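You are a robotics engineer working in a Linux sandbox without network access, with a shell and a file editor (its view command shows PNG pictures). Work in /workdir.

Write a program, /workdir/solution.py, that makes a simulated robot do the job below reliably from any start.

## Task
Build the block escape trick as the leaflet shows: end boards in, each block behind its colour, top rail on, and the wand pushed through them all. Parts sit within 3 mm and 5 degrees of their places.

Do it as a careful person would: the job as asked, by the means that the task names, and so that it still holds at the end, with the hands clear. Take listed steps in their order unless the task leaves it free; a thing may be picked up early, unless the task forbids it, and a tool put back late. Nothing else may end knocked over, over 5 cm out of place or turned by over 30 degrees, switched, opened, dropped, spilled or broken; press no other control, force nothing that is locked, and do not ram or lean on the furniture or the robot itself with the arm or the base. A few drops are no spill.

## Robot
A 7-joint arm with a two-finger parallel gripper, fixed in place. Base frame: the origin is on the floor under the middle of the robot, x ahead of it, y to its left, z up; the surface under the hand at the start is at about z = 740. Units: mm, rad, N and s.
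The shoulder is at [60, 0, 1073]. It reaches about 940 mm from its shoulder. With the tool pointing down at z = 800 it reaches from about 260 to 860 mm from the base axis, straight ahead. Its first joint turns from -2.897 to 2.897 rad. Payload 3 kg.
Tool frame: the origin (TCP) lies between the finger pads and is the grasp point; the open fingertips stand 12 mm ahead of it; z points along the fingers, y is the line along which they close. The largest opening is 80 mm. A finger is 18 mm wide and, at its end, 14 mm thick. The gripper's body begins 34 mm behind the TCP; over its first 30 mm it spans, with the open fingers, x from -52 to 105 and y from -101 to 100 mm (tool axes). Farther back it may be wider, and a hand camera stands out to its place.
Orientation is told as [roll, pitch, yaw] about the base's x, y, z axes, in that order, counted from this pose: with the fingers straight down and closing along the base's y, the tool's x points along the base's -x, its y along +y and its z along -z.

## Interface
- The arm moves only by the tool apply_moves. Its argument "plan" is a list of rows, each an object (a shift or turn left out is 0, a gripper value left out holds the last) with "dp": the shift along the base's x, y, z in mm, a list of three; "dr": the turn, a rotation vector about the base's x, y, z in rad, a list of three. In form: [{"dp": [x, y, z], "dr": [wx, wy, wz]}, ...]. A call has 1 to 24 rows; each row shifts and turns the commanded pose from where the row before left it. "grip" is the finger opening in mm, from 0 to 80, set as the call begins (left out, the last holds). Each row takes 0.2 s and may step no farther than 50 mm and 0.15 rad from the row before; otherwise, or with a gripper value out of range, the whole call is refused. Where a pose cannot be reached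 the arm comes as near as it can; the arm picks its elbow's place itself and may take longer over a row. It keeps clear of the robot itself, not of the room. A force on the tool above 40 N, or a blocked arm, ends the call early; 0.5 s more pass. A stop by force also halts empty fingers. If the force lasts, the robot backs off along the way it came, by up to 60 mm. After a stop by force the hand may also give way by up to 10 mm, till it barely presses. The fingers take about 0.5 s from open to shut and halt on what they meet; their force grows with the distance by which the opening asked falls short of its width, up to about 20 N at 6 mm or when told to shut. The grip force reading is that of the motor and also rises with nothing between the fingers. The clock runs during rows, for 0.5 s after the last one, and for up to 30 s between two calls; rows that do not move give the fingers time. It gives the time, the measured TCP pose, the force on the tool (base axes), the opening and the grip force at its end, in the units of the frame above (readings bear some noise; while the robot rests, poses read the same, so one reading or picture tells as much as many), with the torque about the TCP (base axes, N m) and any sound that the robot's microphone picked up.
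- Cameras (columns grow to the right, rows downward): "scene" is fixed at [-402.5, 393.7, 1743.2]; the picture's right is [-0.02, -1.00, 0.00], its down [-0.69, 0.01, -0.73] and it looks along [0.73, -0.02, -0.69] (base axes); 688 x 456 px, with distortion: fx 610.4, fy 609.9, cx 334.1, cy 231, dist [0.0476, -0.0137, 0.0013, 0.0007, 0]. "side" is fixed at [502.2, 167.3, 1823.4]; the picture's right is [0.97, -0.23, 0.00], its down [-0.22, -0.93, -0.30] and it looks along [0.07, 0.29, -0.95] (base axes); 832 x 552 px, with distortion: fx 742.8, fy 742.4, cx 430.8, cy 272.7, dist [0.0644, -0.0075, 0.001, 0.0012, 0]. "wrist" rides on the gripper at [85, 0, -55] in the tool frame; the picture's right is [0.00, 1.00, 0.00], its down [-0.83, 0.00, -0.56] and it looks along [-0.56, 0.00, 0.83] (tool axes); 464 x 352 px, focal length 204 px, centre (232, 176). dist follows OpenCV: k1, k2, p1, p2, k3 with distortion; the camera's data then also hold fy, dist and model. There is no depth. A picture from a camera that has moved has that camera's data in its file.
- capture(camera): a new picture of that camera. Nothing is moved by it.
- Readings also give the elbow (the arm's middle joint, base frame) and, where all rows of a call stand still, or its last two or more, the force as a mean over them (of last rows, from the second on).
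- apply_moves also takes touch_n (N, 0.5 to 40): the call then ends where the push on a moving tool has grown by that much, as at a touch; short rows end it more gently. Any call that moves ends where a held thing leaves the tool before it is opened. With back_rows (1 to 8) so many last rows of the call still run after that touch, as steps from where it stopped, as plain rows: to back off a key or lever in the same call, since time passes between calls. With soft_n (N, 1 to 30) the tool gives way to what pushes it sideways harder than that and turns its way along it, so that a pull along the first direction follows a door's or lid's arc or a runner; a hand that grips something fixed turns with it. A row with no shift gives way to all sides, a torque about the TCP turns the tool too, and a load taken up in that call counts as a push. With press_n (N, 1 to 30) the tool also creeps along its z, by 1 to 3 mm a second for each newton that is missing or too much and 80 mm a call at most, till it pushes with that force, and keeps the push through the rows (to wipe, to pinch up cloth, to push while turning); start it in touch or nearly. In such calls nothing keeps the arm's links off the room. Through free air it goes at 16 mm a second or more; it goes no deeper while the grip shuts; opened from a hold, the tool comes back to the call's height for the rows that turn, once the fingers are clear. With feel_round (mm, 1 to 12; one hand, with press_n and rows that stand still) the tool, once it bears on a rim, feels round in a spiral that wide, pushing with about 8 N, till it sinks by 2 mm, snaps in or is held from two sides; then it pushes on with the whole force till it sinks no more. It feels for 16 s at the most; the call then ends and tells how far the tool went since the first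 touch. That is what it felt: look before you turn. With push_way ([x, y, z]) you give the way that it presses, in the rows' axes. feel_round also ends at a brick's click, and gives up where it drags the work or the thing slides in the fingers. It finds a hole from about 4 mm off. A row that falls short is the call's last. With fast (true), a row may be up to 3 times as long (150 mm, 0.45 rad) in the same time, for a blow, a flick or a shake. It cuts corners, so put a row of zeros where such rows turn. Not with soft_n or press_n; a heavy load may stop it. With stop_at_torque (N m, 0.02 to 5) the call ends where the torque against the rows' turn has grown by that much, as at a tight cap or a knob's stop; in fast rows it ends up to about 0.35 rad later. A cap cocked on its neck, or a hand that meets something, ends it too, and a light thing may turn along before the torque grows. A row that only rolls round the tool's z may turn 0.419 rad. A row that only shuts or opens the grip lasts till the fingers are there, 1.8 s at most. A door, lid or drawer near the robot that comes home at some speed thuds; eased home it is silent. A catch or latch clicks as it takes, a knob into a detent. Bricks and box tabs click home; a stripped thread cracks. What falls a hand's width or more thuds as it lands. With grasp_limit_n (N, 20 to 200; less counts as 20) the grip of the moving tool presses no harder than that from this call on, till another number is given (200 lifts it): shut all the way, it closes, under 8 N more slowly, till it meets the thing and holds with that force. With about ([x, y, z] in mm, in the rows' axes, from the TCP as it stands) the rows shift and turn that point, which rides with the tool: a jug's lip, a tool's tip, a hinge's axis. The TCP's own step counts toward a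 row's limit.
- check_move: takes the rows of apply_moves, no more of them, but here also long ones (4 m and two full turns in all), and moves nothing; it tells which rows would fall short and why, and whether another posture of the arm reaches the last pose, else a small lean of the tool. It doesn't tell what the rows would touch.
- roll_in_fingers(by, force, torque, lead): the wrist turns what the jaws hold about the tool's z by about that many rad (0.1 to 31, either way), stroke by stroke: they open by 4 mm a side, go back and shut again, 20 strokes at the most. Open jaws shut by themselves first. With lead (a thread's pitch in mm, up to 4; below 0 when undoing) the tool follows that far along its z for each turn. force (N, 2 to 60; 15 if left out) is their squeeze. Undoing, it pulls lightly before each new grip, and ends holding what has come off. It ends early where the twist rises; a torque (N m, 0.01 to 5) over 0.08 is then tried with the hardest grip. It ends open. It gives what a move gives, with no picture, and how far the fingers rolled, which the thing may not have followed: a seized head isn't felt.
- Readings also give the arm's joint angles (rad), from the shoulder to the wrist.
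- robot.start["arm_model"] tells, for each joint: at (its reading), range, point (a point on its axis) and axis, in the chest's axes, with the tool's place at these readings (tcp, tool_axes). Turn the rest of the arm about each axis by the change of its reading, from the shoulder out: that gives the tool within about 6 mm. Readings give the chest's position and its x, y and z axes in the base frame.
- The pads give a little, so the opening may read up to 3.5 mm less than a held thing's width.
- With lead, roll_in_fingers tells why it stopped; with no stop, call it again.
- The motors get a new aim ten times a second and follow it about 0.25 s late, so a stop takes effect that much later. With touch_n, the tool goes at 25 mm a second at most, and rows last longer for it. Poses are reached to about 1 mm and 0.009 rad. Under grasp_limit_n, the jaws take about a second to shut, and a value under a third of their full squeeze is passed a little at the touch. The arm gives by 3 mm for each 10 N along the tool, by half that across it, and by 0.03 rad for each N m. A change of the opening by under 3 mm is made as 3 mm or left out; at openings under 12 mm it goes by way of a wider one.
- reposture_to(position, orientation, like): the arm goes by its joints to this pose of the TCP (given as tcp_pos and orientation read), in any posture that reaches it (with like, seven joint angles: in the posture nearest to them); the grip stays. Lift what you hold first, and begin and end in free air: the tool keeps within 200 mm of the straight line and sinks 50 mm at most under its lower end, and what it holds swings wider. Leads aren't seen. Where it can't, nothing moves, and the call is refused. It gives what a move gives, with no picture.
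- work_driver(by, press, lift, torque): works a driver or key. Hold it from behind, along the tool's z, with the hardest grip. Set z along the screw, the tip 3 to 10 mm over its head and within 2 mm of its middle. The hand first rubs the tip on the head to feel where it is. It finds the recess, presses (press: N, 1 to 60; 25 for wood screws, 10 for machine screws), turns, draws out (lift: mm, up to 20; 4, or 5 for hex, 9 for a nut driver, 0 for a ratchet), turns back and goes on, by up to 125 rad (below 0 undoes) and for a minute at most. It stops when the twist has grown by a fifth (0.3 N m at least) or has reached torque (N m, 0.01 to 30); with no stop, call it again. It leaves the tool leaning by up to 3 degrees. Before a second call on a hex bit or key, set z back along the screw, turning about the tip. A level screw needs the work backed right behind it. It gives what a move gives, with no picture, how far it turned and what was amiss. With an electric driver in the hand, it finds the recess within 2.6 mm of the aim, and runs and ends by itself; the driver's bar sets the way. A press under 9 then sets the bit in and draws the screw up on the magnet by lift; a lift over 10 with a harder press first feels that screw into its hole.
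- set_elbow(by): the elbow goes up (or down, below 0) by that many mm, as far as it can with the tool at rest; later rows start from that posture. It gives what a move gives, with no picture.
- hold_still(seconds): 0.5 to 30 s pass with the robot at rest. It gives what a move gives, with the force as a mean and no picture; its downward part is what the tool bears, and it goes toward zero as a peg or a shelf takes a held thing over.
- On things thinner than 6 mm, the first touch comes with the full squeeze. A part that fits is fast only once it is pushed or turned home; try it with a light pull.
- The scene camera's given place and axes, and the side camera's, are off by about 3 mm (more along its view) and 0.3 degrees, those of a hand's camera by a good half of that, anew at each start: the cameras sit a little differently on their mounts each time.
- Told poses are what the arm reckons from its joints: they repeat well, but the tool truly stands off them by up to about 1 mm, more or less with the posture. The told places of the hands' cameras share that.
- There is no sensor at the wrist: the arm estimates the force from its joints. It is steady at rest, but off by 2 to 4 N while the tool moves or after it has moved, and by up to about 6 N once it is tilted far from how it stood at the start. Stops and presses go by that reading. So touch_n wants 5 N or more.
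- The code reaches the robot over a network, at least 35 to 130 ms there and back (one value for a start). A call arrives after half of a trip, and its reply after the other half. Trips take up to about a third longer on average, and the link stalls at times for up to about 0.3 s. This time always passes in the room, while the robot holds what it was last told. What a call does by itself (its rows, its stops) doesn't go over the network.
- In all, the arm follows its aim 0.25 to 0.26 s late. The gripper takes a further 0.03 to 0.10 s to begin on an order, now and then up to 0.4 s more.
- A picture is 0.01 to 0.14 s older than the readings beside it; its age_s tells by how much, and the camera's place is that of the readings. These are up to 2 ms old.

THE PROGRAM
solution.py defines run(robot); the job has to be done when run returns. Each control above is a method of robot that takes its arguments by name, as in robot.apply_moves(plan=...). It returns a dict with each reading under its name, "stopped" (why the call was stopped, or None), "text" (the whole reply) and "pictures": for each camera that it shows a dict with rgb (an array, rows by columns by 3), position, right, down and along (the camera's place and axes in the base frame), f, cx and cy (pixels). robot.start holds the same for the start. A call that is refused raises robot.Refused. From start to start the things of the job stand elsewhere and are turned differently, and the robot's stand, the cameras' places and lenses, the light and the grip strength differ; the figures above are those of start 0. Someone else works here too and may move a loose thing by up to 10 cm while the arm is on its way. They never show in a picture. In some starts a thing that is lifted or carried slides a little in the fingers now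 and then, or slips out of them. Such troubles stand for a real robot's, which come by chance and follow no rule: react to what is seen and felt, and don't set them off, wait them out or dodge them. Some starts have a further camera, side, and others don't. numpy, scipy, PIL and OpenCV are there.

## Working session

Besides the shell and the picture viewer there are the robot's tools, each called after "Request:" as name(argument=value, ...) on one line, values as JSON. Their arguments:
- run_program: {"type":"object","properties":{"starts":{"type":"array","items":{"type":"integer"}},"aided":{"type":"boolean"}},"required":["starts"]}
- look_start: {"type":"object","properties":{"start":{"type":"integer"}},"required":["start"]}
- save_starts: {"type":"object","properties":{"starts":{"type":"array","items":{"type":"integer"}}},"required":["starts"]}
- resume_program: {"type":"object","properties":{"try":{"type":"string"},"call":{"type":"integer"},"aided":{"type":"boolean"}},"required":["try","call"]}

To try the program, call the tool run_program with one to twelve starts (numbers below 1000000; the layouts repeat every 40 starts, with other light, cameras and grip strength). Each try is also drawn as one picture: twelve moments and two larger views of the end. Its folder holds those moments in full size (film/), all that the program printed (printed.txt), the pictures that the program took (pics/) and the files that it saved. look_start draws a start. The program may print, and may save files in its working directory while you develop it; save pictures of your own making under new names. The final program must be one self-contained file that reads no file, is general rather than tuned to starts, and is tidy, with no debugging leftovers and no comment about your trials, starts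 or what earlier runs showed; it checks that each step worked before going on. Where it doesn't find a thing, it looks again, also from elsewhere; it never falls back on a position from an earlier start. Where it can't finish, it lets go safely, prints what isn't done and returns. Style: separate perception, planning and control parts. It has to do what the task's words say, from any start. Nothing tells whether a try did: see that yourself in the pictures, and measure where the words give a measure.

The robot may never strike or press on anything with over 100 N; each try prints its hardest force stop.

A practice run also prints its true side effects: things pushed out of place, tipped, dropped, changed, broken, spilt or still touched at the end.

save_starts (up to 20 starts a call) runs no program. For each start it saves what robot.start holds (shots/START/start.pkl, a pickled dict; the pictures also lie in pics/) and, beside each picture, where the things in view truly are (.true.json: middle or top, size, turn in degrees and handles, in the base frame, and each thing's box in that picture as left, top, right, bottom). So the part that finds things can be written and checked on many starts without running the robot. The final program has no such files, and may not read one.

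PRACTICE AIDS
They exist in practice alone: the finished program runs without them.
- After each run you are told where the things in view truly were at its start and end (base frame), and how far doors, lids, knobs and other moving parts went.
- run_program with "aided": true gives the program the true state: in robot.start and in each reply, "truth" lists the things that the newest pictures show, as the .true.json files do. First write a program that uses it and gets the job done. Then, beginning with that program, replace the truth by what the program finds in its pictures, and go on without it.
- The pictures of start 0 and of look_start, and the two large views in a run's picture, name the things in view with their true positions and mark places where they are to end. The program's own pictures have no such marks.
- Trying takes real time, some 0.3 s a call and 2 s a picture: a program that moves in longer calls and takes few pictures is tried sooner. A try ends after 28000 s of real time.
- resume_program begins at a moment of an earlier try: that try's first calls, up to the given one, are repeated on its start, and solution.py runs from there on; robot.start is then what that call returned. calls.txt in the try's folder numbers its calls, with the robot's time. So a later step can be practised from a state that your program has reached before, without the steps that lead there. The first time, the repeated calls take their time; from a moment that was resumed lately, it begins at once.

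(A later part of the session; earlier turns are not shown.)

```bash
cd /workdir; sed -n 291,540p src/40_control.py; cat dev/vis.py dev/hook.py
```

```text
        raise Setback(f'the {thing.name} could not be made out well')

    def seize(self, thing, grasp, gap):
        tool = thing.pose @ grasp['pose']
        standoff = tool @ shift(z=-STANDOFF)
        self.move([standoff, tool @ shift(z=-30)], step=25.0, grip=float(gap))
        self.arm.feel(tool)
        if apart(self.arm.pose, tool)[0] < 3.0:
            self.arm.grip(0)
            if self.arm.holds(grasp['width']):
                self.load = Load(thing, grasp)
                self.load.allow_for(inverse(tool) @ self.arm.pose)
                return
            self.arm.grip(gap)
        self.planner.failed.append(tool)
        self.arm.follow([standoff], step=15.0)
        raise Setback(f'the {thing.name} could not be gripped')

    def fetch(self, thing, direct):
        """Takes up a part; tells whether there was a grasp for it."""
        chosen = self.approach(thing, lambda part, hand: self.planner.grasp(part, hand, direct))
        if chosen:
            self.seize(thing, *chosen)
            thing.views = []
            raised = moved(self.arm.aim, LIFT * Z)
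            self.move([moved(self.arm.aim, 15 * Z)], step=8.0)
            self.move([raised], step=15.0)
        return bool(chosen)

    # ---------------------------------------------------------------- setting down

    def present(self, places):
        """Brings the load in front of one of the places; returns it, and the tool's pose for letting go there."""
        thing, plinth_sought = self.load.thing, False
        for looks in range(6):
            thing.pose = self.load.pose(self.arm.pose)
            chosen = self.planner.place(self.load, places)
            if chosen is None:
                return None
            place, goal = chosen
            hover = moved(goal, place.back * place.hover)
            distance, angle = apart(hover, self.arm.aim)
            if looks and distance < 15 and angle < 10 * DEG:
                return chosen
            self.travel(hover)
            view = self.look()
            self.sight_load(view)
            if place.anchor and (not self.scene.track_plinth([view]) or place.misses == 3) and not plinth_sought:
                self.hunt(self.scene.plinth)
                plinth_sought = True
        raise Setback(f'the {thing.name} does not keep still in the fingers')

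    def lower(self, place, short):
        """Lowers the load till it rests; where it bears on a rim, presses it home or feels round for the opening."""
        arm = self.arm

        def push():
            arm.feel(moved(arm.aim, -place.back * (short() + 2.5)), step=GENTLY)

        push()
        for remedy in (push, lambda: arm.press([arm.aim] * 6), lambda: arm.press([arm.aim] * 2, feel_round=2)):
            if place.anchor and place.leeway * 0.7 < short() < place.entry + 4 and not self.has_slipped():
                remedy()

    def thread(self, way):
        """Slides the wand in, and tells whether the plinth stayed; it gives way too lightly to be felt, so that is watched."""
        arm, before, end = self.arm, self.look(self.load.solids()), moved(self.arm.aim, way)
        if arm.feel(moved(arm.aim, 35 * unit(way)), step=GENTLY):
            if self.load.misses < 3 and self.scene.is_shoved(before, self.look(self.load.solids())):
                return False
            arm.feel(end, step=GENTLY)
        return True

    def insert(self, place, goal):
        """Guides the load into its place, and makes sure that it went all the way."""
        arm, back, thing, stayed = self.arm, place.back, self.load.thing, True
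        across = np.cross(back, place.pose[:3, 1]), place.pose[:3, 1]
        goal = moved(goal, np.dot(NUDGES[place.misses % len(NUDGES)], across))
        hover, mouth = moved(goal, back * place.hover), moved(goal, back * (place.entry + 3))

        def short():
            return (arm.pose - goal)[:3, 3] @ back

        self.move([hover])
        if arm.feel(mouth):
            if place.anchor:
                arm.settle(mouth, back, thing.shape.radius * 0.7)
            if place in self.scene.wand.places:
                stayed = self.thread(-back * short())
            else:
                self.lower(place, short)
        if self.has_slipped():
            raise Setback(f'the {thing.name} slipped out')
        if short() > place.leeway or not stayed:
            place.misses += 1
            self.load.misses += 1
            arm.follow([hover], step=12.0)
            if not stayed:
                self.hunt(self.scene.plinth)
            raise Setback(f'the {thing.name} did not go in')

    def let_go(self, like):
        """Opens the fingers and backs off; the thing is taken to lie as it was held."""
        load, self.load = self.load, None
        load.thing.pose = load.thing.shape.nearest(load.pose(self.arm.pose), like)
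        load.thing.views = []
        self.arm.grip(load.grasp['width'] + RELEASE)
        self.move([self.arm.aim @ shift(z=-back) for back in (8, 20, 40, STANDOFF)])

    def put_back(self):
        """Takes the load back to where it came from, lowers it till it touches, and lets go."""
        thing, origin = self.load.thing, self.load.origin
        self.travel(moved(origin, LIFT * Z))
        self.arm.feel(origin)
        self.let_go(thing.pose)
        thing.lose(thing.pose[:3, 3])

    def confirm(self, part, place):
        """Looks whether a part that was felt to go in is in its place: from where the hand is, then from the sides."""
        scene, views = self.scene, [self.look()]
        offset = scene.wand_offset() if part is scene.wand else 0

        def presume():
            part.seat, part.pose, part.views = place, scene.in_holes(offset) if part is scene.wand else place.pose, []

        presume()
        scene.track_plinth(views)
        self.check([part], views)
        if part.seat is None:
            presume()
            self.inspect([part])

    def deliver(self, direct):
        """Sets the load in its place or, where that cannot be done with this grasp, on a spare place."""
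        thing = self.load.thing
        chosen = self.present(thing.places) if direct and self.load.misses < 4 else None
        if chosen is None:
            spare = self.planner.spare_place(thing, self.load.grasp[None], 0)
            chosen = spare and self.present([spare[0]])
        if chosen is None:
            self.put_back()
            raise Setback(f'there is nowhere to set the {thing.name} down')
        place = chosen[0]
        self.insert(*chosen)
        self.let_go(place.pose)
        if place.anchor:
            self.confirm(thing, place)
        else:
            Ground().settle(thing.shape, thing.pose[None])

    def drag(self, part, tool, way):
        """Draws a part along with the shut fingers pressed lightly on its top."""
        self.travel(moved(tool, STANDOFF * Z))
        self.arm.grip(0)
        depth = part.shape.solids.at(part.pose).corners()[:, 2].max() - part.pose[2, 3]
        part.lose(part.pose[:3, 3] + way)
        self.move([moved(tool, 15 * Z)], step=15.0)
        if not self.arm.feel(moved(tool, -(depth + 2) * Z), step=GENTLY):
            self.arm.press([moved(self.arm.aim, way)])
        self.move([moved(self.arm.aim, STANDOFF * Z)], step=20.0)

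    def push_wand(self):
        """Takes the wand by its free end and pushes it farther in."""
        scene, wand = self.scene, self.scene.wand
        chosen = self.approach(wand, self.planner.stroke)
        if chosen is None:
            wand.lose(wand.pose[:3, 3])
            raise Setback('there is no way to take hold of the wand')
        grasp, gap, way = chosen
        self.seize(wand, grasp, gap)
        level = scene.levelled_wand() @ grasp['pose']
        self.arm.feel(level)
        self.arm.feel(moved(level, way), step=GENTLY)
        self.let_go(wand.pose)
        wand.pose = scene.in_holes(scene.wand_offset())

    # ---------------------------------------------------------------- the steps of the job

    def is_done(self, part):
        return part.seat is not None and (part is not self.scene.wand or abs(self.scene.wand_offset()) < WAND_SLACK)

    def make_room(self, thing):
        """Sets aside a part that is in the thing's way or, where none can be gripped, draws one aside."""
        other = self.planner.hindrance(thing, self.arm.aim)
        if other and self.fetch(other, direct=False):
            return self.deliver(direct=False)
        chosen = self.planner.drag(thing, self.arm.aim)
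        if chosen is None:
            thing.lose(thing.pose[:3, 3])
            raise Setback(f'there is no way to take hold of the {thing.name}')
        return self.drag(*chosen)

    def carry_on(self, thing):
        """Takes a part one move nearer to its place."""
        if self.load or self.fetch(thing, direct=True):
            self.deliver(direct=self.load.thing is thing)
        else:
            self.make_room(thing)

    def install(self, thing):
        for _ in range(12):
            self.find_lost_parts()
            if self.is_done(thing):
                return
            if thing.seat:
                self.push_wand()
            else:
                self.carry_on(thing)
        raise Trouble(f'the {thing.name} could not be brought to its place')

    def assemble(self, steps, inspected):
        """Does the steps in their order, till a look from the sides shows the inspected parts in their places."""
        for _ in range(4):
            for step in steps:
                while waiting := [part for part in step if not self.is_done(part)]:
                    easy = (p for p in waiting if p.pose is not None and self.planner.grasp(p, self.arm.aim, indirect=False))
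                    self.persist(self.install, next(easy, waiting[0]) if len(waiting) > 1 else waiting[0], tries=16)
            self.persist(self.inspect, inspected)
            if all(map(self.is_done, inspected)):
                return
        raise Trouble('the parts do not stay in their places')

    def build(self):
        scene = self.scene
        self.persist(self.survey)
        self.persist(self.calibrate)
        self.persist(self.find_parts)
        steps = assign_places(scene)
        self.assemble(steps[:-2], scene.parts[:-2])
        self.assemble(steps, scene.parts[-2:])

    def give_up(self):
        """Sets down what the hand holds, where it came from or else right below, and lifts the hand clear."""
        with contextlib.suppress(Trouble):
            self.persist(lambda: self.load and self.put_back(), tries=2)
        with contextlib.suppress(Setback):
            if self.load:
                self.arm.feel(moved(self.arm.aim, (TABLE + 12 - self.arm.aim[2, 3]) * Z))
                self.let_go(self.load.thing.pose)
            self.recover()


def run(robot):
    builder = Builder(robot)
    try:
        builder.build()
    except (Trouble, np.linalg.LinAlgError) as trouble:
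        builder.give_up()
        missing = [part.name for part in builder.scene.parts if not builder.is_done(part)]
        print(f'Not finished: {trouble}. Not in place: {", ".join(missing) or "none that is known"}.')
import sys; sys.path.insert(0,'/workdir/dev')
import json, pickle, glob, re
from sol import *
def old(d,n,gap=80,mount=np.eye(4)):
    j=json.load(open(f'{d}/pics/{n:03d}_wrist.json')); j['rgb']=cv2.imread(f'{d}/pics/{n:03d}_wrist.png')[:,:,::-1].copy()
    cam=frame(j['right'],j['down'],j['along'],j['position']); tool=cam@inverse(CAMERA_MOUNT)
    return View(j,tool,gap,mount)
def tpose(t): return upright(*t['centre'],t['yaw']*DEG)
def image(v,gain=1.3,k=4):
    im=np.clip(v.light**(1/2.2)*255*gain,0,255).astype(np.uint8)[:,:,::-1]
    return cv2.resize(im,None,fx=k,fy=k,interpolation=cv2.INTER_CUBIC)
def overlay(v,shape,pose,im=None,k=4,gain=1.3,col=(0,255,255),blockers=Boxes()):
    if im is None: im=image(v,gain,k)
    c=Contour(shape,pose,v,blockers,2)
    for p in c.pixels: cv2.circle(im,tuple(np.round(((p+0.5)*k-0.5)*16).astype(int).tolist()),16,col,-1,cv2.LINE_AA,4)
    return im,c
def crop(v,shape,pose,size=400,gain=1.3,blockers=Boxes(),text=''):
    px=v.project(shape.solids.at(pose).corners()); px=np.clip(px,0,v.size); lo,hi=px.min(0),px.max(0)
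    m=(lo+hi)/2; h=max((hi-lo).max()/2*1.25,12); k=size/(2*h)
    M=np.array([[k,0,size/2-k*m[0]],[0,k,size/2-k*m[1]]])
    im=cv2.warpAffine(np.clip(v.light**(1/2.2)*255*gain,0,255).astype(np.uint8)[:,:,::-1].copy(),M,(size,size),flags=cv2.INTER_CUBIC)
    c=Contour(shape,pose,v,blockers,2)
    for p in c.pixels: cv2.circle(im,tuple(np.round((M@[*p,1])*16).astype(int).tolist()),20,(0,255,255),-1,cv2.LINE_AA,4)
    cv2.putText(im,text,(3,14),0,0.5,(255,255,255),1)
    return im
def sheet(ims,cols,out='/workdir/v/m.png'):
    ims=list(ims)
    while len(ims)%cols: ims.append(ims[0]*0)
    cv2.imwrite(out,np.vstack([np.hstack(ims[r:r+cols]) for r in range(0,len(ims),cols)]))
np.set_printoptions(precision=2,suppress=True,linewidth=170)
def dataset(which=None):
    for f in sorted(glob.glob('/workdir/runs/008_*/log.pkl')):
        s=int(re.search(r'start(\d+)',f).group(1))
        if which and s not in which: continue
        d=pickle.load(open(f,'rb')); T={}
        for l in d['log']:
            for k,t in enumerate(l['truth']):
                n=t['name']
                if 'yaw' not in t: continue
                if n=='end board': n+=str(k%2)
                T[n]=tpose(t)
        yield s,[(l['tag'],View(l['pic'],l['tool'],l['gap'],np.eye(4))) for l in d['log'] if l['cam']=='wrist'],T
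def truth(T,n):
    P=T[n].copy()
    if 'tray' in n or 'basket' in n or 'leaflet' in n: P[2,3]=TABLE
    if 'leaflet' in n: P=P@shift(y=-96.5)
    return P
SH={'weighted plinth':PLINTH,'block tray':BLOCK_TRAY,'wand tray':WAND_TRAY,'washing basket':BASKET,'block escape leaflet':LEAFLET,'end board0':BOARD,'end board1':BOARD,'top rail':RAIL,'black wand':WAND,**{c+' block':s for c,s in BLOCKS.items()}}
def solids(T,names):
    b=Boxes()
    for n in names: b=b+SH[n].solids.at(truth(T,n))
    return b
def runlog(d):
    d=glob.glob(f'/workdir/runs/{d}*')[0] if not d.startswith('/') else d
    return {e['n']:e for e in pickle.load(open(d+'/log.pkl','rb'))['views']}
def lview(e): return View(e['pic'],e['tool'],e['gap'],e['mount'],e['cast'])
def lscene(e):
    sc=Scene(); sc.mount,sc.cast=e['mount'],e['cast']
    for t,(n,p,s) in zip(sc.furniture+sc.parts,e['poses']): t.pose=p
    if e['load']:
        c=[t for t in sc.parts if t.name==e['load'][0]]
        P=e['tool']@inverse(e['load'][1])
        t=c[0] if len(c)==1 else min(c,key=lambda t:[s for n,p,s in e['poses']][(sc.furniture+sc.parts).index(t)]*1e4+apart(t.pose,P)[0])
        t.pose=P; sc.held=t
    return sc
def lscene2(e):
    sc=lscene(e); sc.dots=['green','red','yellow','purple','orange','blue']; sc.plinth.shape=plinth_shape(sc.dots); assign_places(sc)
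    for t,(n,p,s) in zip(sc.furniture+sc.parts,e['poses']):
        if s: t.seat=min(sc.vacant(t),key=lambda pl:apart(pl.pose,t.pose)[0])
    return sc
def terr(e,name,P):
    ts=[t for t in e['truth'] if t['name']==name]
    if not ts: return np.full(4,np.nan)
    t=min(ts,key=lambda t:np.linalg.norm(P[:3,3]-t['centre'])); return np.array([*(P[:3,3]-t['centre']),wrap(yaw_of(P)-t['yaw']*DEG,np.pi)/DEG])
# ---- development hook: logs calls, views and estimates against the truth
import pickle, time, traceback, json
np.set_printoptions(precision=1, suppress=True, linewidth=200)
LOG = dict(views=[], events=[], calls=[])
STATE = dict(truth={}, clock=0.0, n=0, pic=0)
NAMES = {'plinth': 'weighted plinth', 'wand': 'black wand', 'basket': 'washing basket', 'leaflet': 'block escape leaflet'}
LINES = []


def say(*a):
    LINES.append(' '.join(map(str, (f"[{STATE['clock']:.0f}s c{STATE['n']} p{STATE['pic']}]", *a))))


class Proxy:
    def __init__(self, robot):
        self.robot = robot

    def __getattr__(self, name):
        target = getattr(self.robot, name)
        if name in ('start', 'Refused'):
            return target

        def call(**k):
            r = target(**k)
            STATE['n'] += 1
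            STATE['clock'] = r.get('clock', STATE['clock'])
            if name == 'capture':
                STATE['pic'] += 1
                STATE['raw'] = r['pictures']['wrist']
                STATE['truth'] = r.get('truth') or []
            else:
                STATE['reply'] = r
                LOG['calls'].append((STATE['n'], name, k, {q: v for q, v in r.items() if q not in ('pictures', 'truth')}))
                if (r['stopped'] and 'as was asked' not in str(r['stopped']) and 'it sank' not in str(r['stopped'])) or 'out of reach' in r['text']:
                    say('   STOP', r['stopped'], [l[:160] for l in r['text'].split('\n') if 'reach' in l], r['tcp_pos'], r['force'], r['finger_gap'], r['joint angles'])
                heard = [l for l in r['text'].split('\n') if 'sound' in l or 'thud' in l]
                if heard:
                    say('   SOUND', heard)
            return r
        return call


def off_truth(thing):
    ts = [t for t in STATE['truth'] or [] if t['name'] == NAMES.get(thing.name, thing.name)]
    if not ts or thing.pose is None:
        return ''
    t = min(ts, key=lambda t: np.linalg.norm(np.array(t['centre']) - thing.pose[:3, 3]))
    return f"err {thing.pose[:3, 3] - t['centre']} {wrap(yaw_of(thing.pose) - t.get('yaw', 0) * DEG, np.pi) / DEG:.1f}" + (f" tilt{t['tilt']}" if t.get('tilt', 0) > 2 else '')


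def rel(a, b):
    m, s = difference(np.eye(4), inverse(a) @ b)
    return f'{m} {s / DEG}'


def wrap_method(cls, name, after=None, before=None):
    inner = getattr(cls, name)

    def outer(self, *a, **k):
        ctx = before(self, *a, **k) if before else None
        try:
            r = inner(self, *a, **k)
        except Setback as e:
            if not getattr(e, 'told', False):
                say('SETBACK in', name, ':', e, STATE.get('feel') if name in ('insert', 'seize') else ''); e.told = True
            if name == 'insert':
                event('miss', self.load and self.load.thing, place=a[0].pose, goal=a[1], misses=a[0].misses - 1, at=STATE['felt'])
            raise
        if after:
            after(self, r, ctx, *a, **k)
        return r
    setattr(cls, name, outer)


def event(kind, thing, **k):
    LOG['events'].append(dict(kind=kind, pic=STATE['pic'], call=STATE['n'], name=thing and thing.name, pose=thing and thing.pose is not None and thing.pose.copy(), **k))


def qual(sc, t, views):
    if t.pose is None:
        return ''
    s = Sighting(t.shape, t.pose, views, sc.blockers(t))
    return 'q%.0f/%.2f' % (s.gain, s.quality)


def after_look(b, v, ctx, *a):
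    v.n = STATE['pic']
    LOG['views'].append(dict(n=v.n, call=STATE['n'], pic=STATE['raw'], tool=v.tool, gap=b.arm.gap, mount=b.scene.mount, cast=b.scene.cast, truth=STATE['truth'],
                             poses=[(t.name, None if t.pose is None else t.pose.copy(), t.seat is not None) for t in b.scene.furniture + b.scene.parts],
                             load=b.load and (b.load.thing.name, b.load.grasp['pose'].copy())))


def desc(T):
    p = polar(T); return 'r%.0f tw%.0f p%.0f ro%.0f' % (p[0], p[3] / DEG, p[4] / DEG, p[5] / DEG)


def after_feel(a, r, c, pose, step=5):
    if step<5 and not r: say('     touch', rel(pose, a.pose), STATE['reply']['force'])
    STATE['feel'] = f"felt {rel(pose, a.pose)} {STATE['reply']['force']} gap {a.gap}"; STATE['felt'] = a.pose


wrap_method(Builder, 'look', after_look)
wrap_method(Arm, 'feel', after_feel)
wrap_method(Scene, 'locate', lambda sc, r, c, t, views, *a, **k: say('locate', t.name, r, t.pose[:3, 3] if r else '', qual(sc, t, views) if r else '', off_truth(t) if r else ''))
wrap_method(Scene, 'calibrate', lambda sc, r, c, views: say('calibrate', r, rel(np.eye(4), sc.mount), off_truth(sc.plinth)))
wrap_method(Scene, 'track', lambda sc, r, c, t, v: (event('track', t), say('  track', t.name, r, rel(c, t.pose), qual(sc, t, v), off_truth(t), ('SEAT ' + rel(t.seat.pose, t.shape.nearest(t.pose, t.seat.pose))) if t.seat and t.shape is not WAND else 'OFFSET %.1f' % sc.wand_offset() if t.seat else '')), lambda sc, t, v: t.pose)
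wrap_method(Scene, 'track_held', lambda sc, r, c, t, v: (event('held', t), say('  held', t.name, r, rel(c, t.pose), qual(sc, t, [v]), off_truth(t))), lambda sc, t, v: t.pose)
wrap_method(Scene, 'track_plinth', lambda sc, r, c, v: (event('plinth', sc.plinth), say('  plinth', r, rel(c, sc.plinth.pose), 'q%.2f' % sc.sight_assembly(sc.assembly(), sc.plinth.pose, v).quality, off_truth(sc.plinth))), lambda sc, v: sc.plinth.pose)
wrap_method(Builder, 'seize', lambda b, r, c, t, g, gap: say('SEIZE', t.name, f"w{g['width']:.0f} gap{gap:.0f} at", g['pose'][:3, 3], desc(b.arm.pose), 'read', b.arm.gap, 'off', rel(g['pose'], b.load.grasp['pose'])))
wrap_method(Builder, 'insert', lambda b, r, c, place, goal: (event('in', b.load.thing, place=place.pose, goal=goal, misses=place.misses, at=b.arm.pose, spare=not place.anchor), say('INSERT', desc(goal), 'spare' if not place.anchor else 'mouth ' + STATE.get('mouth', ''), 'end', rel(place.pose, b.load.thing.shape.nearest(b.load.pose(b.arm.pose), place.pose)), STATE['reply']['stopped'] and 'touch', STATE['reply']['force'])))
wrap_method(Arm, 'settle', lambda a, r, c, goal, back, lever: STATE.update(mouth=f"{c[0]} -> {rel(goal, a.pose)} n{STATE['n'] - c[1]}"), lambda a, goal, back, lever: (rel(goal, a.pose), STATE['n']))
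wrap_method(Builder, 'hunt', None, lambda b, t: say('HUNT', t.name))
wrap_method(Builder, 'inspect', None, lambda b, t: say('INSPECT'))
wrap_method(Builder, 'push_wand', lambda b, r, c: say('PUSHED to %.1f' % b.scene.wand_offset(), STATE['feel']))
for _n in ('travel', 'move', 'approach', 'present', 'check', 'deliver', 'carry_on', 'calibrate'):
    wrap_method(Builder, _n)
_run = run


def run(robot):
    t0 = time.process_time()
    try:
        _run(Proxy(robot))
        verdict(robot)
    except BaseException:
        say('CRASH', traceback.format_exc())
        raise
    finally:
        say('cpu', round(time.process_time() - t0))
        pickle.dump(LOG, open('log.pkl', 'wb'))
        open('hook.txt', 'w').write('\n'.join(LINES) + '\n')
wrap_method(Arm, 'press', lambda a, r, c, poses, **k: say('   EASE', k, (a.pose - c)[:3, 3], str(STATE['reply']['stopped'])[18:70]), lambda a, poses, **k: a.pose)
wrap_method(Arm, 'rebase', lambda a, r, c: c is not a.aim and say('   REBASE', rel(c, a.aim)), lambda a: a.aim)


def verdict(robot):
    T = robot.capture(camera='scene').get('truth') or []
    T += [t for t in STATE['truth'] if not any(t['name'] == u['name'] and np.linalg.norm(np.subtract(t['centre'], u['centre'])) < 5 for u in T)]
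    P = [t for t in T if t['name'] == 'weighted plinth']
    if not P:
        return
    P = upright(*P[0]['centre'], P[0]['yaw'] * DEG)
    goal = {c + ' block': (x, 0, 26) for c, x in zip(['green', 'red', 'yellow', 'purple', 'orange', 'blue'], POCKET_X)}
    goal.update({'top rail': (0, 0, 52), 'black wand': (0, 0, 25), 'end board': (117.5, 0, 31)})
    out = []
    for t in T:
        if t['name'] in goal:
            p = carry(inverse(P), t['centre'])
            d = p - np.array(goal[t['name']]) * ((np.sign(p[0]), 1, 1) if 'board' in t['name'] else 1)
            a = abs(wrap(t['yaw'] * DEG - yaw_of(P), np.pi)) / DEG
            out.append((np.linalg.norm(d), a, t['name'], d))
    w = [o for o in out if 'wand' in o[2]]
    say('VERDICT n', len(out), 'worst %.1f %s' % max((o[0], o[2]) for o in out), 'yaw %.0f' % max(o[1] for o in out), 'wand', w and w[0][3])



def after_shove(sc, r, c, before, after):
    event('shove', sc.plinth)
    say('   STAGE', 'SHOVED' if r else 'stayed', off_truth(sc.plinth), STATE['reply']['force'])


wrap_method(Scene, 'is_shoved', after_shove)
```

```bash
cd /workdir; grep -n "wand\|plinth\|STAGE\|SETBACK\|touch" runs/028_start195/hook.txt | sed -n 1,200p | awk 'NR>22' | cut -c1-210 | head -70
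```

```text
61:[196s c100 p25]      touch [-0.1  0.  -2.5] [ 0.1  0.3 -0.3] [-2.7, -0.6, 2.0]
62:[196s c100 p25] INSERT r541 tw-18 p-0 ro0 mouth [-0.   0.2  0.1] [ 0.1  0.2 -0.3] -> [-0.   0.2  0.1] [ 0.1  0.2 -0.3] n0 end [-0.  -0.   0.1] [ 0.1 -0.3  0.3] touch [-2.7, -0.6, 2.0]
63:[199s c103 p26]   plinth True [ 0.3 -0.1 -0.1] [-0.  0. -0.] q0.46 err [ 0.4  0.1 -0.2] 0.4
68:[212s c112 p28]   plinth True [ 0.4 -0.   0. ] [-0.  0. -0.] q0.46 err [ 0.1  0.2 -0.1] 0.4
69:[217s c115 p28]      touch [ 0.   0.4 -2.6] [ 0.2 -0.1  0.3] [-2.0, -0.1, 0.5]
70:[217s c115 p28] INSERT r375 tw-27 p-1 ro0 mouth [ 0.2 -0.2  0.3] [ 0.2 -0.1  0.3] -> [ 0.2 -0.2  0.3] [ 0.2 -0.1  0.3] n0 end [ 0.  -0.4  0.5] [ 0.2  0.1 -0.3] touch [-2.0, -0.1, 0.5]
71:[220s c118 p29]   plinth True [-0.6  0.2 -0.2] [-0. -0. -0.] q0.51 err [ 0.6 -0.2 -0.3] 0.3
76:[232s c127 p31]   plinth True [0.3 0.2 0.2] [-0.  -0.  -0.1] q0.44 err [ 0.2 -0.3 -0.1] 0.3
77:[237s c130 p31]      touch [-0.  -0.7 -2.3] [-0.  -0.2 -0.1] [-0.2, 0.2, 1.9]
78:[237s c130 p31] INSERT r407 tw-25 p-1 ro0 mouth [ 0.1 -0.6  0.3] [-0.  -0.2 -0.1] -> [ 0.1 -0.6  0.3] [-0.  -0.2 -0.1] n0 end [0.  0.7 0. ] [-0.   0.2  0.1] touch [-0.2, 0.2, 1.9]
79:[240s c133 p32]   plinth True [ 0.  -0.2 -0.2] [-0.  0. -0.] q0.50 err [ 0.2 -0.1 -0.3] 0.3
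84:[255s c142 p34]   plinth True [0.1 0.2 0.3] [-0.  -0.  -0.1] q0.45 err [ 0.  -0.3  0. ] 0.2
85:[260s c145 p34]      touch [ 0.3 -0.  -2.1] [-0.3  0.1 -0.1] [-2.0, -0.8, 3.2]
86:[260s c145 p34] INSERT r440 tw-23 p-0 ro0 mouth [0.1 0.  0.1] [-0.3  0.1 -0.2] -> [0.1 0.  0.1] [-0.3  0.1 -0.2] n0 end [ 0.3  0.  -0.3] [-0.3 -0.1  0.1] touch [-2.0, -0.8, 3.2]
87:[263s c148 p35]   plinth True [ 0.4 -0.5 -0. ] [-0.  -0.   0.1] q0.46 err [-0.2  0.2 -0. ] 0.3
90:[276s c153 p37]   plinth True [-0.6  0.  -0.1] [ 0.  -0.   0.1] q0.41 err [ 0.4  0.  -0.1] 0.3
102:[294s c162 p39]   plinth True [-0.1 -0.3 -0.8] [-0.  -0.   0.1] q0.39 err [ 0.5  0.3 -0.9] 0.4
103:[299s c166 p39]      touch [ 0.8 -0.7 -3.3] [0.3 0.3 0. ] [-1.0, -0.7, 2.5]
104:[299s c166 p39] INSERT r504 tw160 p-1 ro0 mouth [ 0.8 -0.3 -0.2] [-0.1  0.2 -0.2] -> [-0.  -0.  -0.1] [ 0.3 -0.   0.3] n1 end [-0.4 -0.7  0.5] [-0.4  0.2 -0.1] touch [-1.0, -0.7, 2.5]
105:[302s c169 p40]   plinth True [0.5 0.2 0.6] [-0. -0. -0.] q0.42 err [-0.   0.2 -0.4] 0.4
107:[307s c171 p41]   track wand True [-0.7  0.2  0.6] [-0.   0.2  0.1] q48/0.32 err [ 0.5 -0.3 -0.1] -0.2 
108:[312s c174 p41] SEIZE wand w12 gap26 at [28.7 -1.3  7.3] r687 tw114 p-10 ro10 read 10.6 off [ 0.6 -0.   0.1] [ 0.  -0.5 -0. ]
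109:[322s c179 p42]   held wand True [-0.2  0.2 -1. ] [ 0.1 -0.3  0.1] q56/0.45 err [ 1.2 -0.6 -0.9] -1.1 tilt41
110:[322s c179 p42]   plinth True [-0. -0.  0.] [-0. -0. -0.] q-0.03 err [-0.   0.2 -0.3] 0.4
111:[329s c186 p43]      touch [26.1 -0.3 -3.5] [-0.4 -0.1 -0. ] [-4.0, -1.2, 0.4]
112:[330s c187 p43] SETBACK in insert : the wand did not go in felt [26.1 -0.3 -3.5] [-0.4 -0.1 -0. ] [-4.0, -1.2, 0.4] gap 10.6
114:[335s c191 p44]   held wand True [ 0.1  0.  -0.4] [-0.  -0.2 -0. ] q57/0.46 err [ 2.1 -0.9 -1.7] -1.4 tilt41
115:[335s c191 p44]   plinth True [-0.  -0.   0.1] [-0. -0. -0.] q-0.04 err [-2.   0.3 -0.3] 0.4
116:[343s c197 p45]      touch [ 4.9 -0.5 -0.2] [-0.1 -0.2 -0. ] [-3.6, -0.3, 0.7]
117:[345s c198 p45] SETBACK in insert : the wand did not go in felt [ 4.9 -0.5 -0.2] [-0.1 -0.2 -0. ] [-3.6, -0.3, 0.7] gap 10.6
119:[349s c202 p46]   held wand True [ 0.2 -0.2 -0.2] [ 0.  -1.1 -0.1] q55/0.44 err [ 2.2 -1.2 -1.1] -1.0 tilt40
120:[349s c202 p46]   plinth True [0. 0. 0.] [0. 0. 0.] q0.00 err [-22.    5.3  -0.3] 0.4
121:[355s c206 p47]      touch [ 3.8  0.3 -0.2] [-0.1 -0.1 -0.1] [-4.0, -0.8, 0.7]
122:[357s c207 p47] SETBACK in insert : the wand did not go in felt [ 3.8  0.3 -0.2] [-0.1 -0.1 -0.1] [-4.0, -0.8, 0.7] gap 10.4
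124:[362s c211 p48]   held wand True [ 0.1  0.5 -0.2] [ 0.  -0.2 -0. ] q55/0.45 err [ 2.5 -1.  -2. ] -1.3 tilt40
125:[362s c211 p48]   plinth True [0. 0. 0.] [0. 0. 0.] q-0.00 err [-23.    6.3  -0.3] 0.4
126:[362s c211 p48] HUNT plinth
127:[370s c215 p50] locate plinth True [537.5  44.6 754.4] q138/0.42 err [ 0.5  0.6 -0.6] -0.3
128:[376s c217 p51]   held wand True [ 0.1 -0.2 -0. ] [-0.   0.1 -0.1] q56/0.46 err [ 2.7 -1.3 -1.8] -1.2 tilt40
129:[376s c217 p51]   plinth True [-0.1 -0.1  0.3] [-0. -0. -0.] q0.05 err [ 0.6  0.7 -0.3] -0.3
130:[382s c223 p52]      touch [25.8  0.1 -4.1] [-0.1 -0.3  0.3] [-4.6, -1.2, 1.2]
131:[384s c224 p52] SETBACK in insert : the wand did not go in felt [25.8  0.1 -4.1] [-0.1 -0.3  0.3] [-4.6, -1.2, 1.2] gap 10.4
133:[400s c229 p53]   held wand True [-1.6  0.   0.9] [ 0.  -2.9 -0.5] q60/0.48 err [-0.1 -1.2 -0.4] -0.1 tilt9
134:[413s c234 p53] SETBACK in deliver : there is nowhere to set the wand down 
136:[414s c235 p53] HUNT wand
137:[422s c239 p55]   plinth True [ 0.1  0.7 -0.5] [-0. -0. -0.] q0.31 err [-0.6  0.1 -0.8] -0.3
138:[422s c239 p55] locate wand True [ 686.4 -310.3  761.3] q182/0.41 err [ 0.4 -0.3 -0.7] 0.2
139:[434s c241 p56]   track wand True [ 0.2 -0.5 -0.7] [ 0.  -0.1  0. ] q98/0.44 err [ 0.8 -0.  -1.4] 0.2 
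140:[440s c243 p57]   track wand True [-0.1  0.   0.2] [-0.   0.2 -0.1] q69/0.47 err [ 0.8 -0.1 -1.2] 0.1 
141:[445s c246 p57] SEIZE wand w12 gap26 at [-28.7  -1.3   7.3] r714 tw-58 p-10 ro-9 read 10.6 off [-0.7  0.   0.1] [-0.   0.2  0. ]
143:[450s c250 p57] SETBACK in move : the arm was stopped on its way 
145:[454s c253 p57] HUNT wand
146:[460s c257 p59]   plinth True [-0.8  0.3  0.2] [-0.  0. -0.] q0.18 err [ 0.  -0.4 -0.6] -0.3
147:[460s c257 p59] locate wand True [ 616.  -300.4  746.5] q233/0.52 err [ 1.  -0.4  0.5] 0.0 tilt157
148:[472s c259 p60]   track wand True [0.1 0.2 0.4] [ 0.  -0.1 -0. ] q120/0.60 err [ 0.8 -0.3  0.8] 0.0 tilt157 
149:[474s c261 p61]   track wand True [ 0.   0.1 -0.4] [ 0.   0.2 -0. ] q90/0.47 err [ 0.8 -0.2  0.4] -0.0 tilt157 
150:[479s c264 p61] SETBACK in seize : the wand could not be gripped felt [ -0.    0.2 -10.9] [ 0.1  0.  -0.1] [-2.0, 0.1, 2.2] gap 26.0
152:[483s c268 p62]   track wand True [ 8.3 14.6  0.7] [-0.   0.1  0.1] q42/0.27 err [ 0.2 84.1  0.3] 0.0 tilt157 
153:[488s c271 p62] SEIZE wand w12 gap26 at [-5.   0.   7.5] r617 tw-61 p-0 ro3 read 10.6 off [-0.2  0.  -0.3] [ 0.  -0.1  0. ]
154:[497s c276 p63]   held wand True [-0.9 -0.3 -6. ] [0.  8.5 0.1] q19/0.22 err [-80.8  10.  -24.6] -4.1 tilt134
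155:[497s c276 p63]   plinth True [-0.1 -0.2  0.2] [ 0. -0. -0.] q0.06 err [ 0.2 -0.3 -0.5] -0.3
156:[506s c284 p65]    STAGE stayed err [ 0.2 -0.3 -0.5] -0.3 [-4.5, -0.7, 2.4]
157:[511s c285 p65]      touch [13.2 -0.3  1.5] [-0.1 -0.4  0.2] [-2.0, -0.5, 4.8]
158:[511s c285 p65] INSERT r326 tw-38 p7 ro-30 mouth [ 0.2 -0.5 -0.3] [-0.  -0.1  0.2] -> [ 0.1 -0.5 -0.1] [-0.1 -0.2  0.1] n3 end [13.   1.5  0.7] [-0.1  0.5  0.2] touch [-2.0, -0.5, 4.8]
159:[514s c288 p66]   plinth True [-0.6 -0.6  0.1] [-0. -0. -0.] q0.40 err [ 0.9  0.1 -0.4] -0.3
160:[514s c288 p66]   track wand True [ 7.3  7.3 25.9] [ 4.2 18.2 14.2] q-23/-0.18 err [-81.   -2.5 -19.5] 12.5 tilt157 OFFSET 205.0
162:[524s c293 p68]   plinth True [0.2 0.2 0.2] [ 0. -0. -0.] q0.37 err [ 0.6 -0.  -0.2] -0.3
163:[524s c293 p68]   track wand False [0. 0. 0.] [-0.  0.  0.] q-14/-0.10 err [-70.4   1.9 -44.5] -3.3 tilt157 OFFSET 195.9
164:[524s c293 p68] HUNT wand
165:[532s c297 p70]   plinth True [-0.  -0.7 -0.1] [ 0. -0.  0.] q0.30 err [ 0.8  0.6 -0.3] -0.3
```

```bash
cd /workdir; grep -H "held wand" runs/02[5-8]*/hook.txt | sed 's/runs\///; s/\/hook.txt//' | cut -c1-170 | head -80
```

```text
025_start161:[344s c188 p43]   held wand True [ 0.5 -0.4 -0.5] [ 0.  -1.4 -0.3] q24/0.20 err [-0.6 -0.2 -0. ] 0.3 tilt8
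025_start162:[328s c193 p45]   held wand True [-0.2  0.2 -0.7] [-0.  -0.  -0.1] q46/0.32 err [-1.4 -2.8 -0.9] 0.5
025_start163:[339s c186 p46]   held wand True [ 0.2 -0.3 -0.2] [-0.  -0.3 -0. ] q48/0.35 err [-2.2  0.1 -0.7] 0.6 tilt6
025_start164:[318s c176 p42]   held wand True [ 0.5  0.2 -0.4] [ 0.   0.2 -0.1] q37/0.24 err [-0.4 -0.7  0.1] 0.2 tilt12
025_start165:[306s c171 p41]   held wand True [ 0.5  0.2 -0.2] [ 0. -0.  0.] q27/0.21 err [-0.3  0.3  0.1] -0.1 tilt9
025_start166:[377s c207 p51]   held wand True [-1.2 -0.2  1.3] [-0.  -2.3 -0.4] q57/0.42 err [ 0.  -0.2 -0.6] 0.1 tilt22
025_start167:[331s c179 p41]   held wand True [ 0.4  0.3 -2.1] [ 0.  -3.2 -0.6] q30/0.25 err [-0.2 -0.4  0.2] -0.2 tilt7
025_start168:[302s c175 p41]   held wand True [-0.1  0.1  1.5] [-0.   0.8  0.3] q58/0.42 err [ 3.6 -0.  -0.2] 0.4 tilt24
025_start169:[341s c195 p45]   held wand True [-0.3  0.3 -0.5] [ 0.  -0.   0.1] q41/0.30 err [ 1.1 -1.4 -0.7] 0.2 tilt8
026_start160:[326s c189 p43]   held wand True [ 0.3  0.2 -0.8] [-0.  -0.   0.1] q38/0.31 err [-1.7 -3.6  0.3] 0.2 tilt7
026_start170:[294s c179 p41]   held wand True [ 0.2 -0.1 -0.1] [ 0.   0.  -0.1] q42/0.29 err [-0.6  0.3 -0.3] -0.4 tilt11
026_start171:[505s c281 p59]   held wand True [ 1.4 -0.1  1.4] [-0.1 -0.4  0.2] q17/0.13 err [-0.1 -0.2 -0. ] 0.2
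026_start172:[329s c195 p46]   held wand True [ 0.1 -0.2 -0.1] [0.  0.5 0. ] q33/0.24 err [-0.7  0.3 -0.5] -0.6 tilt10
026_start173:[437s c235 p56]   held wand True [-0.7 -0.4 -0.9] [-0.1  0.2  0.4] q36/0.23 err [-0.4  0.2  0.3] 0.5 tilt8
026_start174:[325s c194 p45]   held wand True [ 0.5  0.8 -3.8] [-0.   4.6  0.2] q48/0.37 err [-0.4 -0.4 -0. ] -0.3 tilt29
026_start175:[322s c193 p47]   held wand True [0.  0.1 0.2] [-0.   0.2  0.1] q34/0.24 err [-0.2 -0.   0.2] 0.4 tilt10
026_start176:[294s c182 p41]   held wand True [-0.2 -0.2  1.1] [-0.   0.   0.1] q57/0.43 err [ 2.9 -1.4 -0.7] 0.0
026_start177:[307s c178 p41]   held wand True [ 0.3 -0.5 -0.8] [-0.   0.3  0. ] q48/0.35 err [-4.6  0.9  0.4] 0.3 tilt11
026_start178:[315s c189 p44]   held wand True [-0.1  0.   1.3] [-0.   0.2  0.1] q21/0.15 err [-0.4  0.1  0.1] 0.4
027_start173:[397s c227 p58]   held wand True [-0.1 -0.2 -0.4] [-0.1  0.2  0.2] q27/0.19 err [-0.5 -0.7  0.1] -0.1 tilt11
027_start179:[304s c174 p41]   held wand True [-0.5 -0.2 -1. ] [0.  0.5 0.1] q56/0.41 err [-2.  -1.5  0.1] -0.5 tilt8
027_start179:[305s c176 p42]   held wand True [-0.1 -0.2  0. ] [0.  0.3 0.2] q57/0.41 err [-2.5 -1.7 -0.2] 0.5 tilt13
027_start180:[300s c176 p41]   held wand True [-0.2  0.1 -4.5] [-0.1 -4.   0. ] q33/0.23 err [ 0.2  0.3 -0. ] -0.5 tilt10
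027_start181:[348s c200 p48]   held wand True [0.  0.4 0.6] [-0.   0.4  0. ] q41/0.30 err [ 0.5 -1.5 -1.1] -0.4 tilt14
027_start182:[521s c302 p68]   held wand True [-0.  -0.3  0.4] [ 0.   0.2 -0.1] q41/0.29 
027_start183:[359s c187 p41]   held wand True [ 0.1 -0.1 -0.2] [-0.   0.3  0.2] q57/0.46 err [-1.2 -2.5  0.4] 0.2 tilt36
027_start184:[398s c217 p52]   held wand True [11.2 -0.5  0.5] [-0.1 -2.8 -0.4] q24/0.23 err [ 6.1 -9.1  1.6] 0.5 tilt15
027_start185:[311s c173 p41]   held wand True [ 0.6 -0.3  0. ] [ 0.   0.1 -0.1] q42/0.29 err [-0.1 -0.7  0. ] -0.5 tilt10
027_start186:[312s c183 p41]   held wand True [-0.3 -0.1 -0.4] [-0.1  0.1  0.2] q25/0.19 err [-0.6 -0.3  0.1] -0.0 tilt20
027_start187:[317s c181 p43]   held wand True [ 0.  -0.5  0.8] [-0.   0.1  0. ] q63/0.46 err [-0.5 -1.2 -0.5] 0.4 tilt14
027_start188:[310s c183 p44]   held wand True [ 3.1 -0.3  3.4] [ 0.1 -0.2 -0.2] q53/0.43 err [ 2.7  1.3 -0.4] 0.2 tilt45
028_start189:[323s c176 p42]   held wand True [-0.1  0.1  0.2] [0. 0. 0.] q47/0.32 err [ 0.1 -0.2 -0.6] 0.3
028_start190:[305s c175 p41]   held wand True [-0.2  0.8 -2.1] [-0.  -2.8 -0.4] q30/0.24 err [-0.3  0.8  0.9] 0.6 tilt7
028_start191:[320s c181 p41]   held wand True [ 0.2  0.7 -3. ] [-0.5 -4.1 -0.6] q26/0.24 err [-0.1 -0.2 -1.5] 0.6 tilt16
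028_start192:[306s c172 p41]   held wand True [ 0.3  0.1 -0.6] [-0.   0.1  0. ] q48/0.34 err [-0.1  0.5  0. ] -0.2 tilt10
028_start193:[314s c174 p41]   held wand True [-1.4  0.2  0.2] [0.  0.9 0.2] q23/0.19 err [-0.5 -0.2 -0.4] 0.5 tilt6
028_start194:[325s c179 p43]   held wand True [ 0.4  0.1 -1.2] [-0.   0.5  0.1] q43/0.29 err [-1.1  2.2 -0.1] -0.2 tilt10
028_start195:[322s c179 p42]   held wand True [-0.2  0.2 -1. ] [ 0.1 -0.3  0.1] q56/0.45 err [ 1.2 -0.6 -0.9] -1.1 tilt41
028_start195:[335s c191 p44]   held wand True [ 0.1  0.  -0.4] [-0.  -0.2 -0. ] q57/0.46 err [ 2.1 -0.9 -1.7] -1.4 tilt41
028_start195:[349s c202 p46]   held wand True [ 0.2 -0.2 -0.2] [ 0.  -1.1 -0.1] q55/0.44 err [ 2.2 -1.2 -1.1] -1.0 tilt40
028_start195:[362s c211 p48]   held wand True [ 0.1  0.5 -0.2] [ 0.  -0.2 -0. ] q55/0.45 err [ 2.5 -1.  -2. ] -1.3 tilt40
028_start195:[376s c217 p51]   held wand True [ 0.1 -0.2 -0. ] [-0.   0.1 -0.1] q56/0.46 err [ 2.7 -1.3 -1.8] -1.2 tilt40
028_start195:[400s c229 p53]   held wand True [-1.6  0.   0.9] [ 0.  -2.9 -0.5] q60/0.48 err [-0.1 -1.2 -0.4] -0.1 tilt9
028_start195:[497s c276 p63]   held wand True [-0.9 -0.3 -6. ] [0.  8.5 0.1] q19/0.22 err [-80.8  10.  -24.6] -4.1 tilt134
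028_start195:[566s c309 p73]   held wand True [-0.1  0.1 -0.1] [ 0.  -0.2  0.1] q43/0.33 err [ 0.  -0.4 -0.5] -0.1 tilt171
028_start196:[302s c177 p41]   held wand True [-0.2 -0.7  0.1] [-0.  -0.1 -0. ] q53/0.34 err [-0.6 -0.1  0.1] -0.5
028_start197:[306s c174 p41]   held wand True [-0.3 -0.  -0.8] [ 0.  -0.2 -0. ] q41/0.32 err [-0.4 -5.5 -0.4] 0.5 tilt14
028_start198:[368s c209 p49]   held wand True [ 0.3  0.3 -0.8] [-0.   0.2  0.2] q51/0.38 err [-3.1 -1.4  0.3] -0.4 tilt10
028_start199:[345s c194 p46]   held wand True [ 0.1 -0.6  0. ] [0.1 1.2 0.4] q49/0.42 err [-0.9  0.4  0.6] 0.2 tilt5
```

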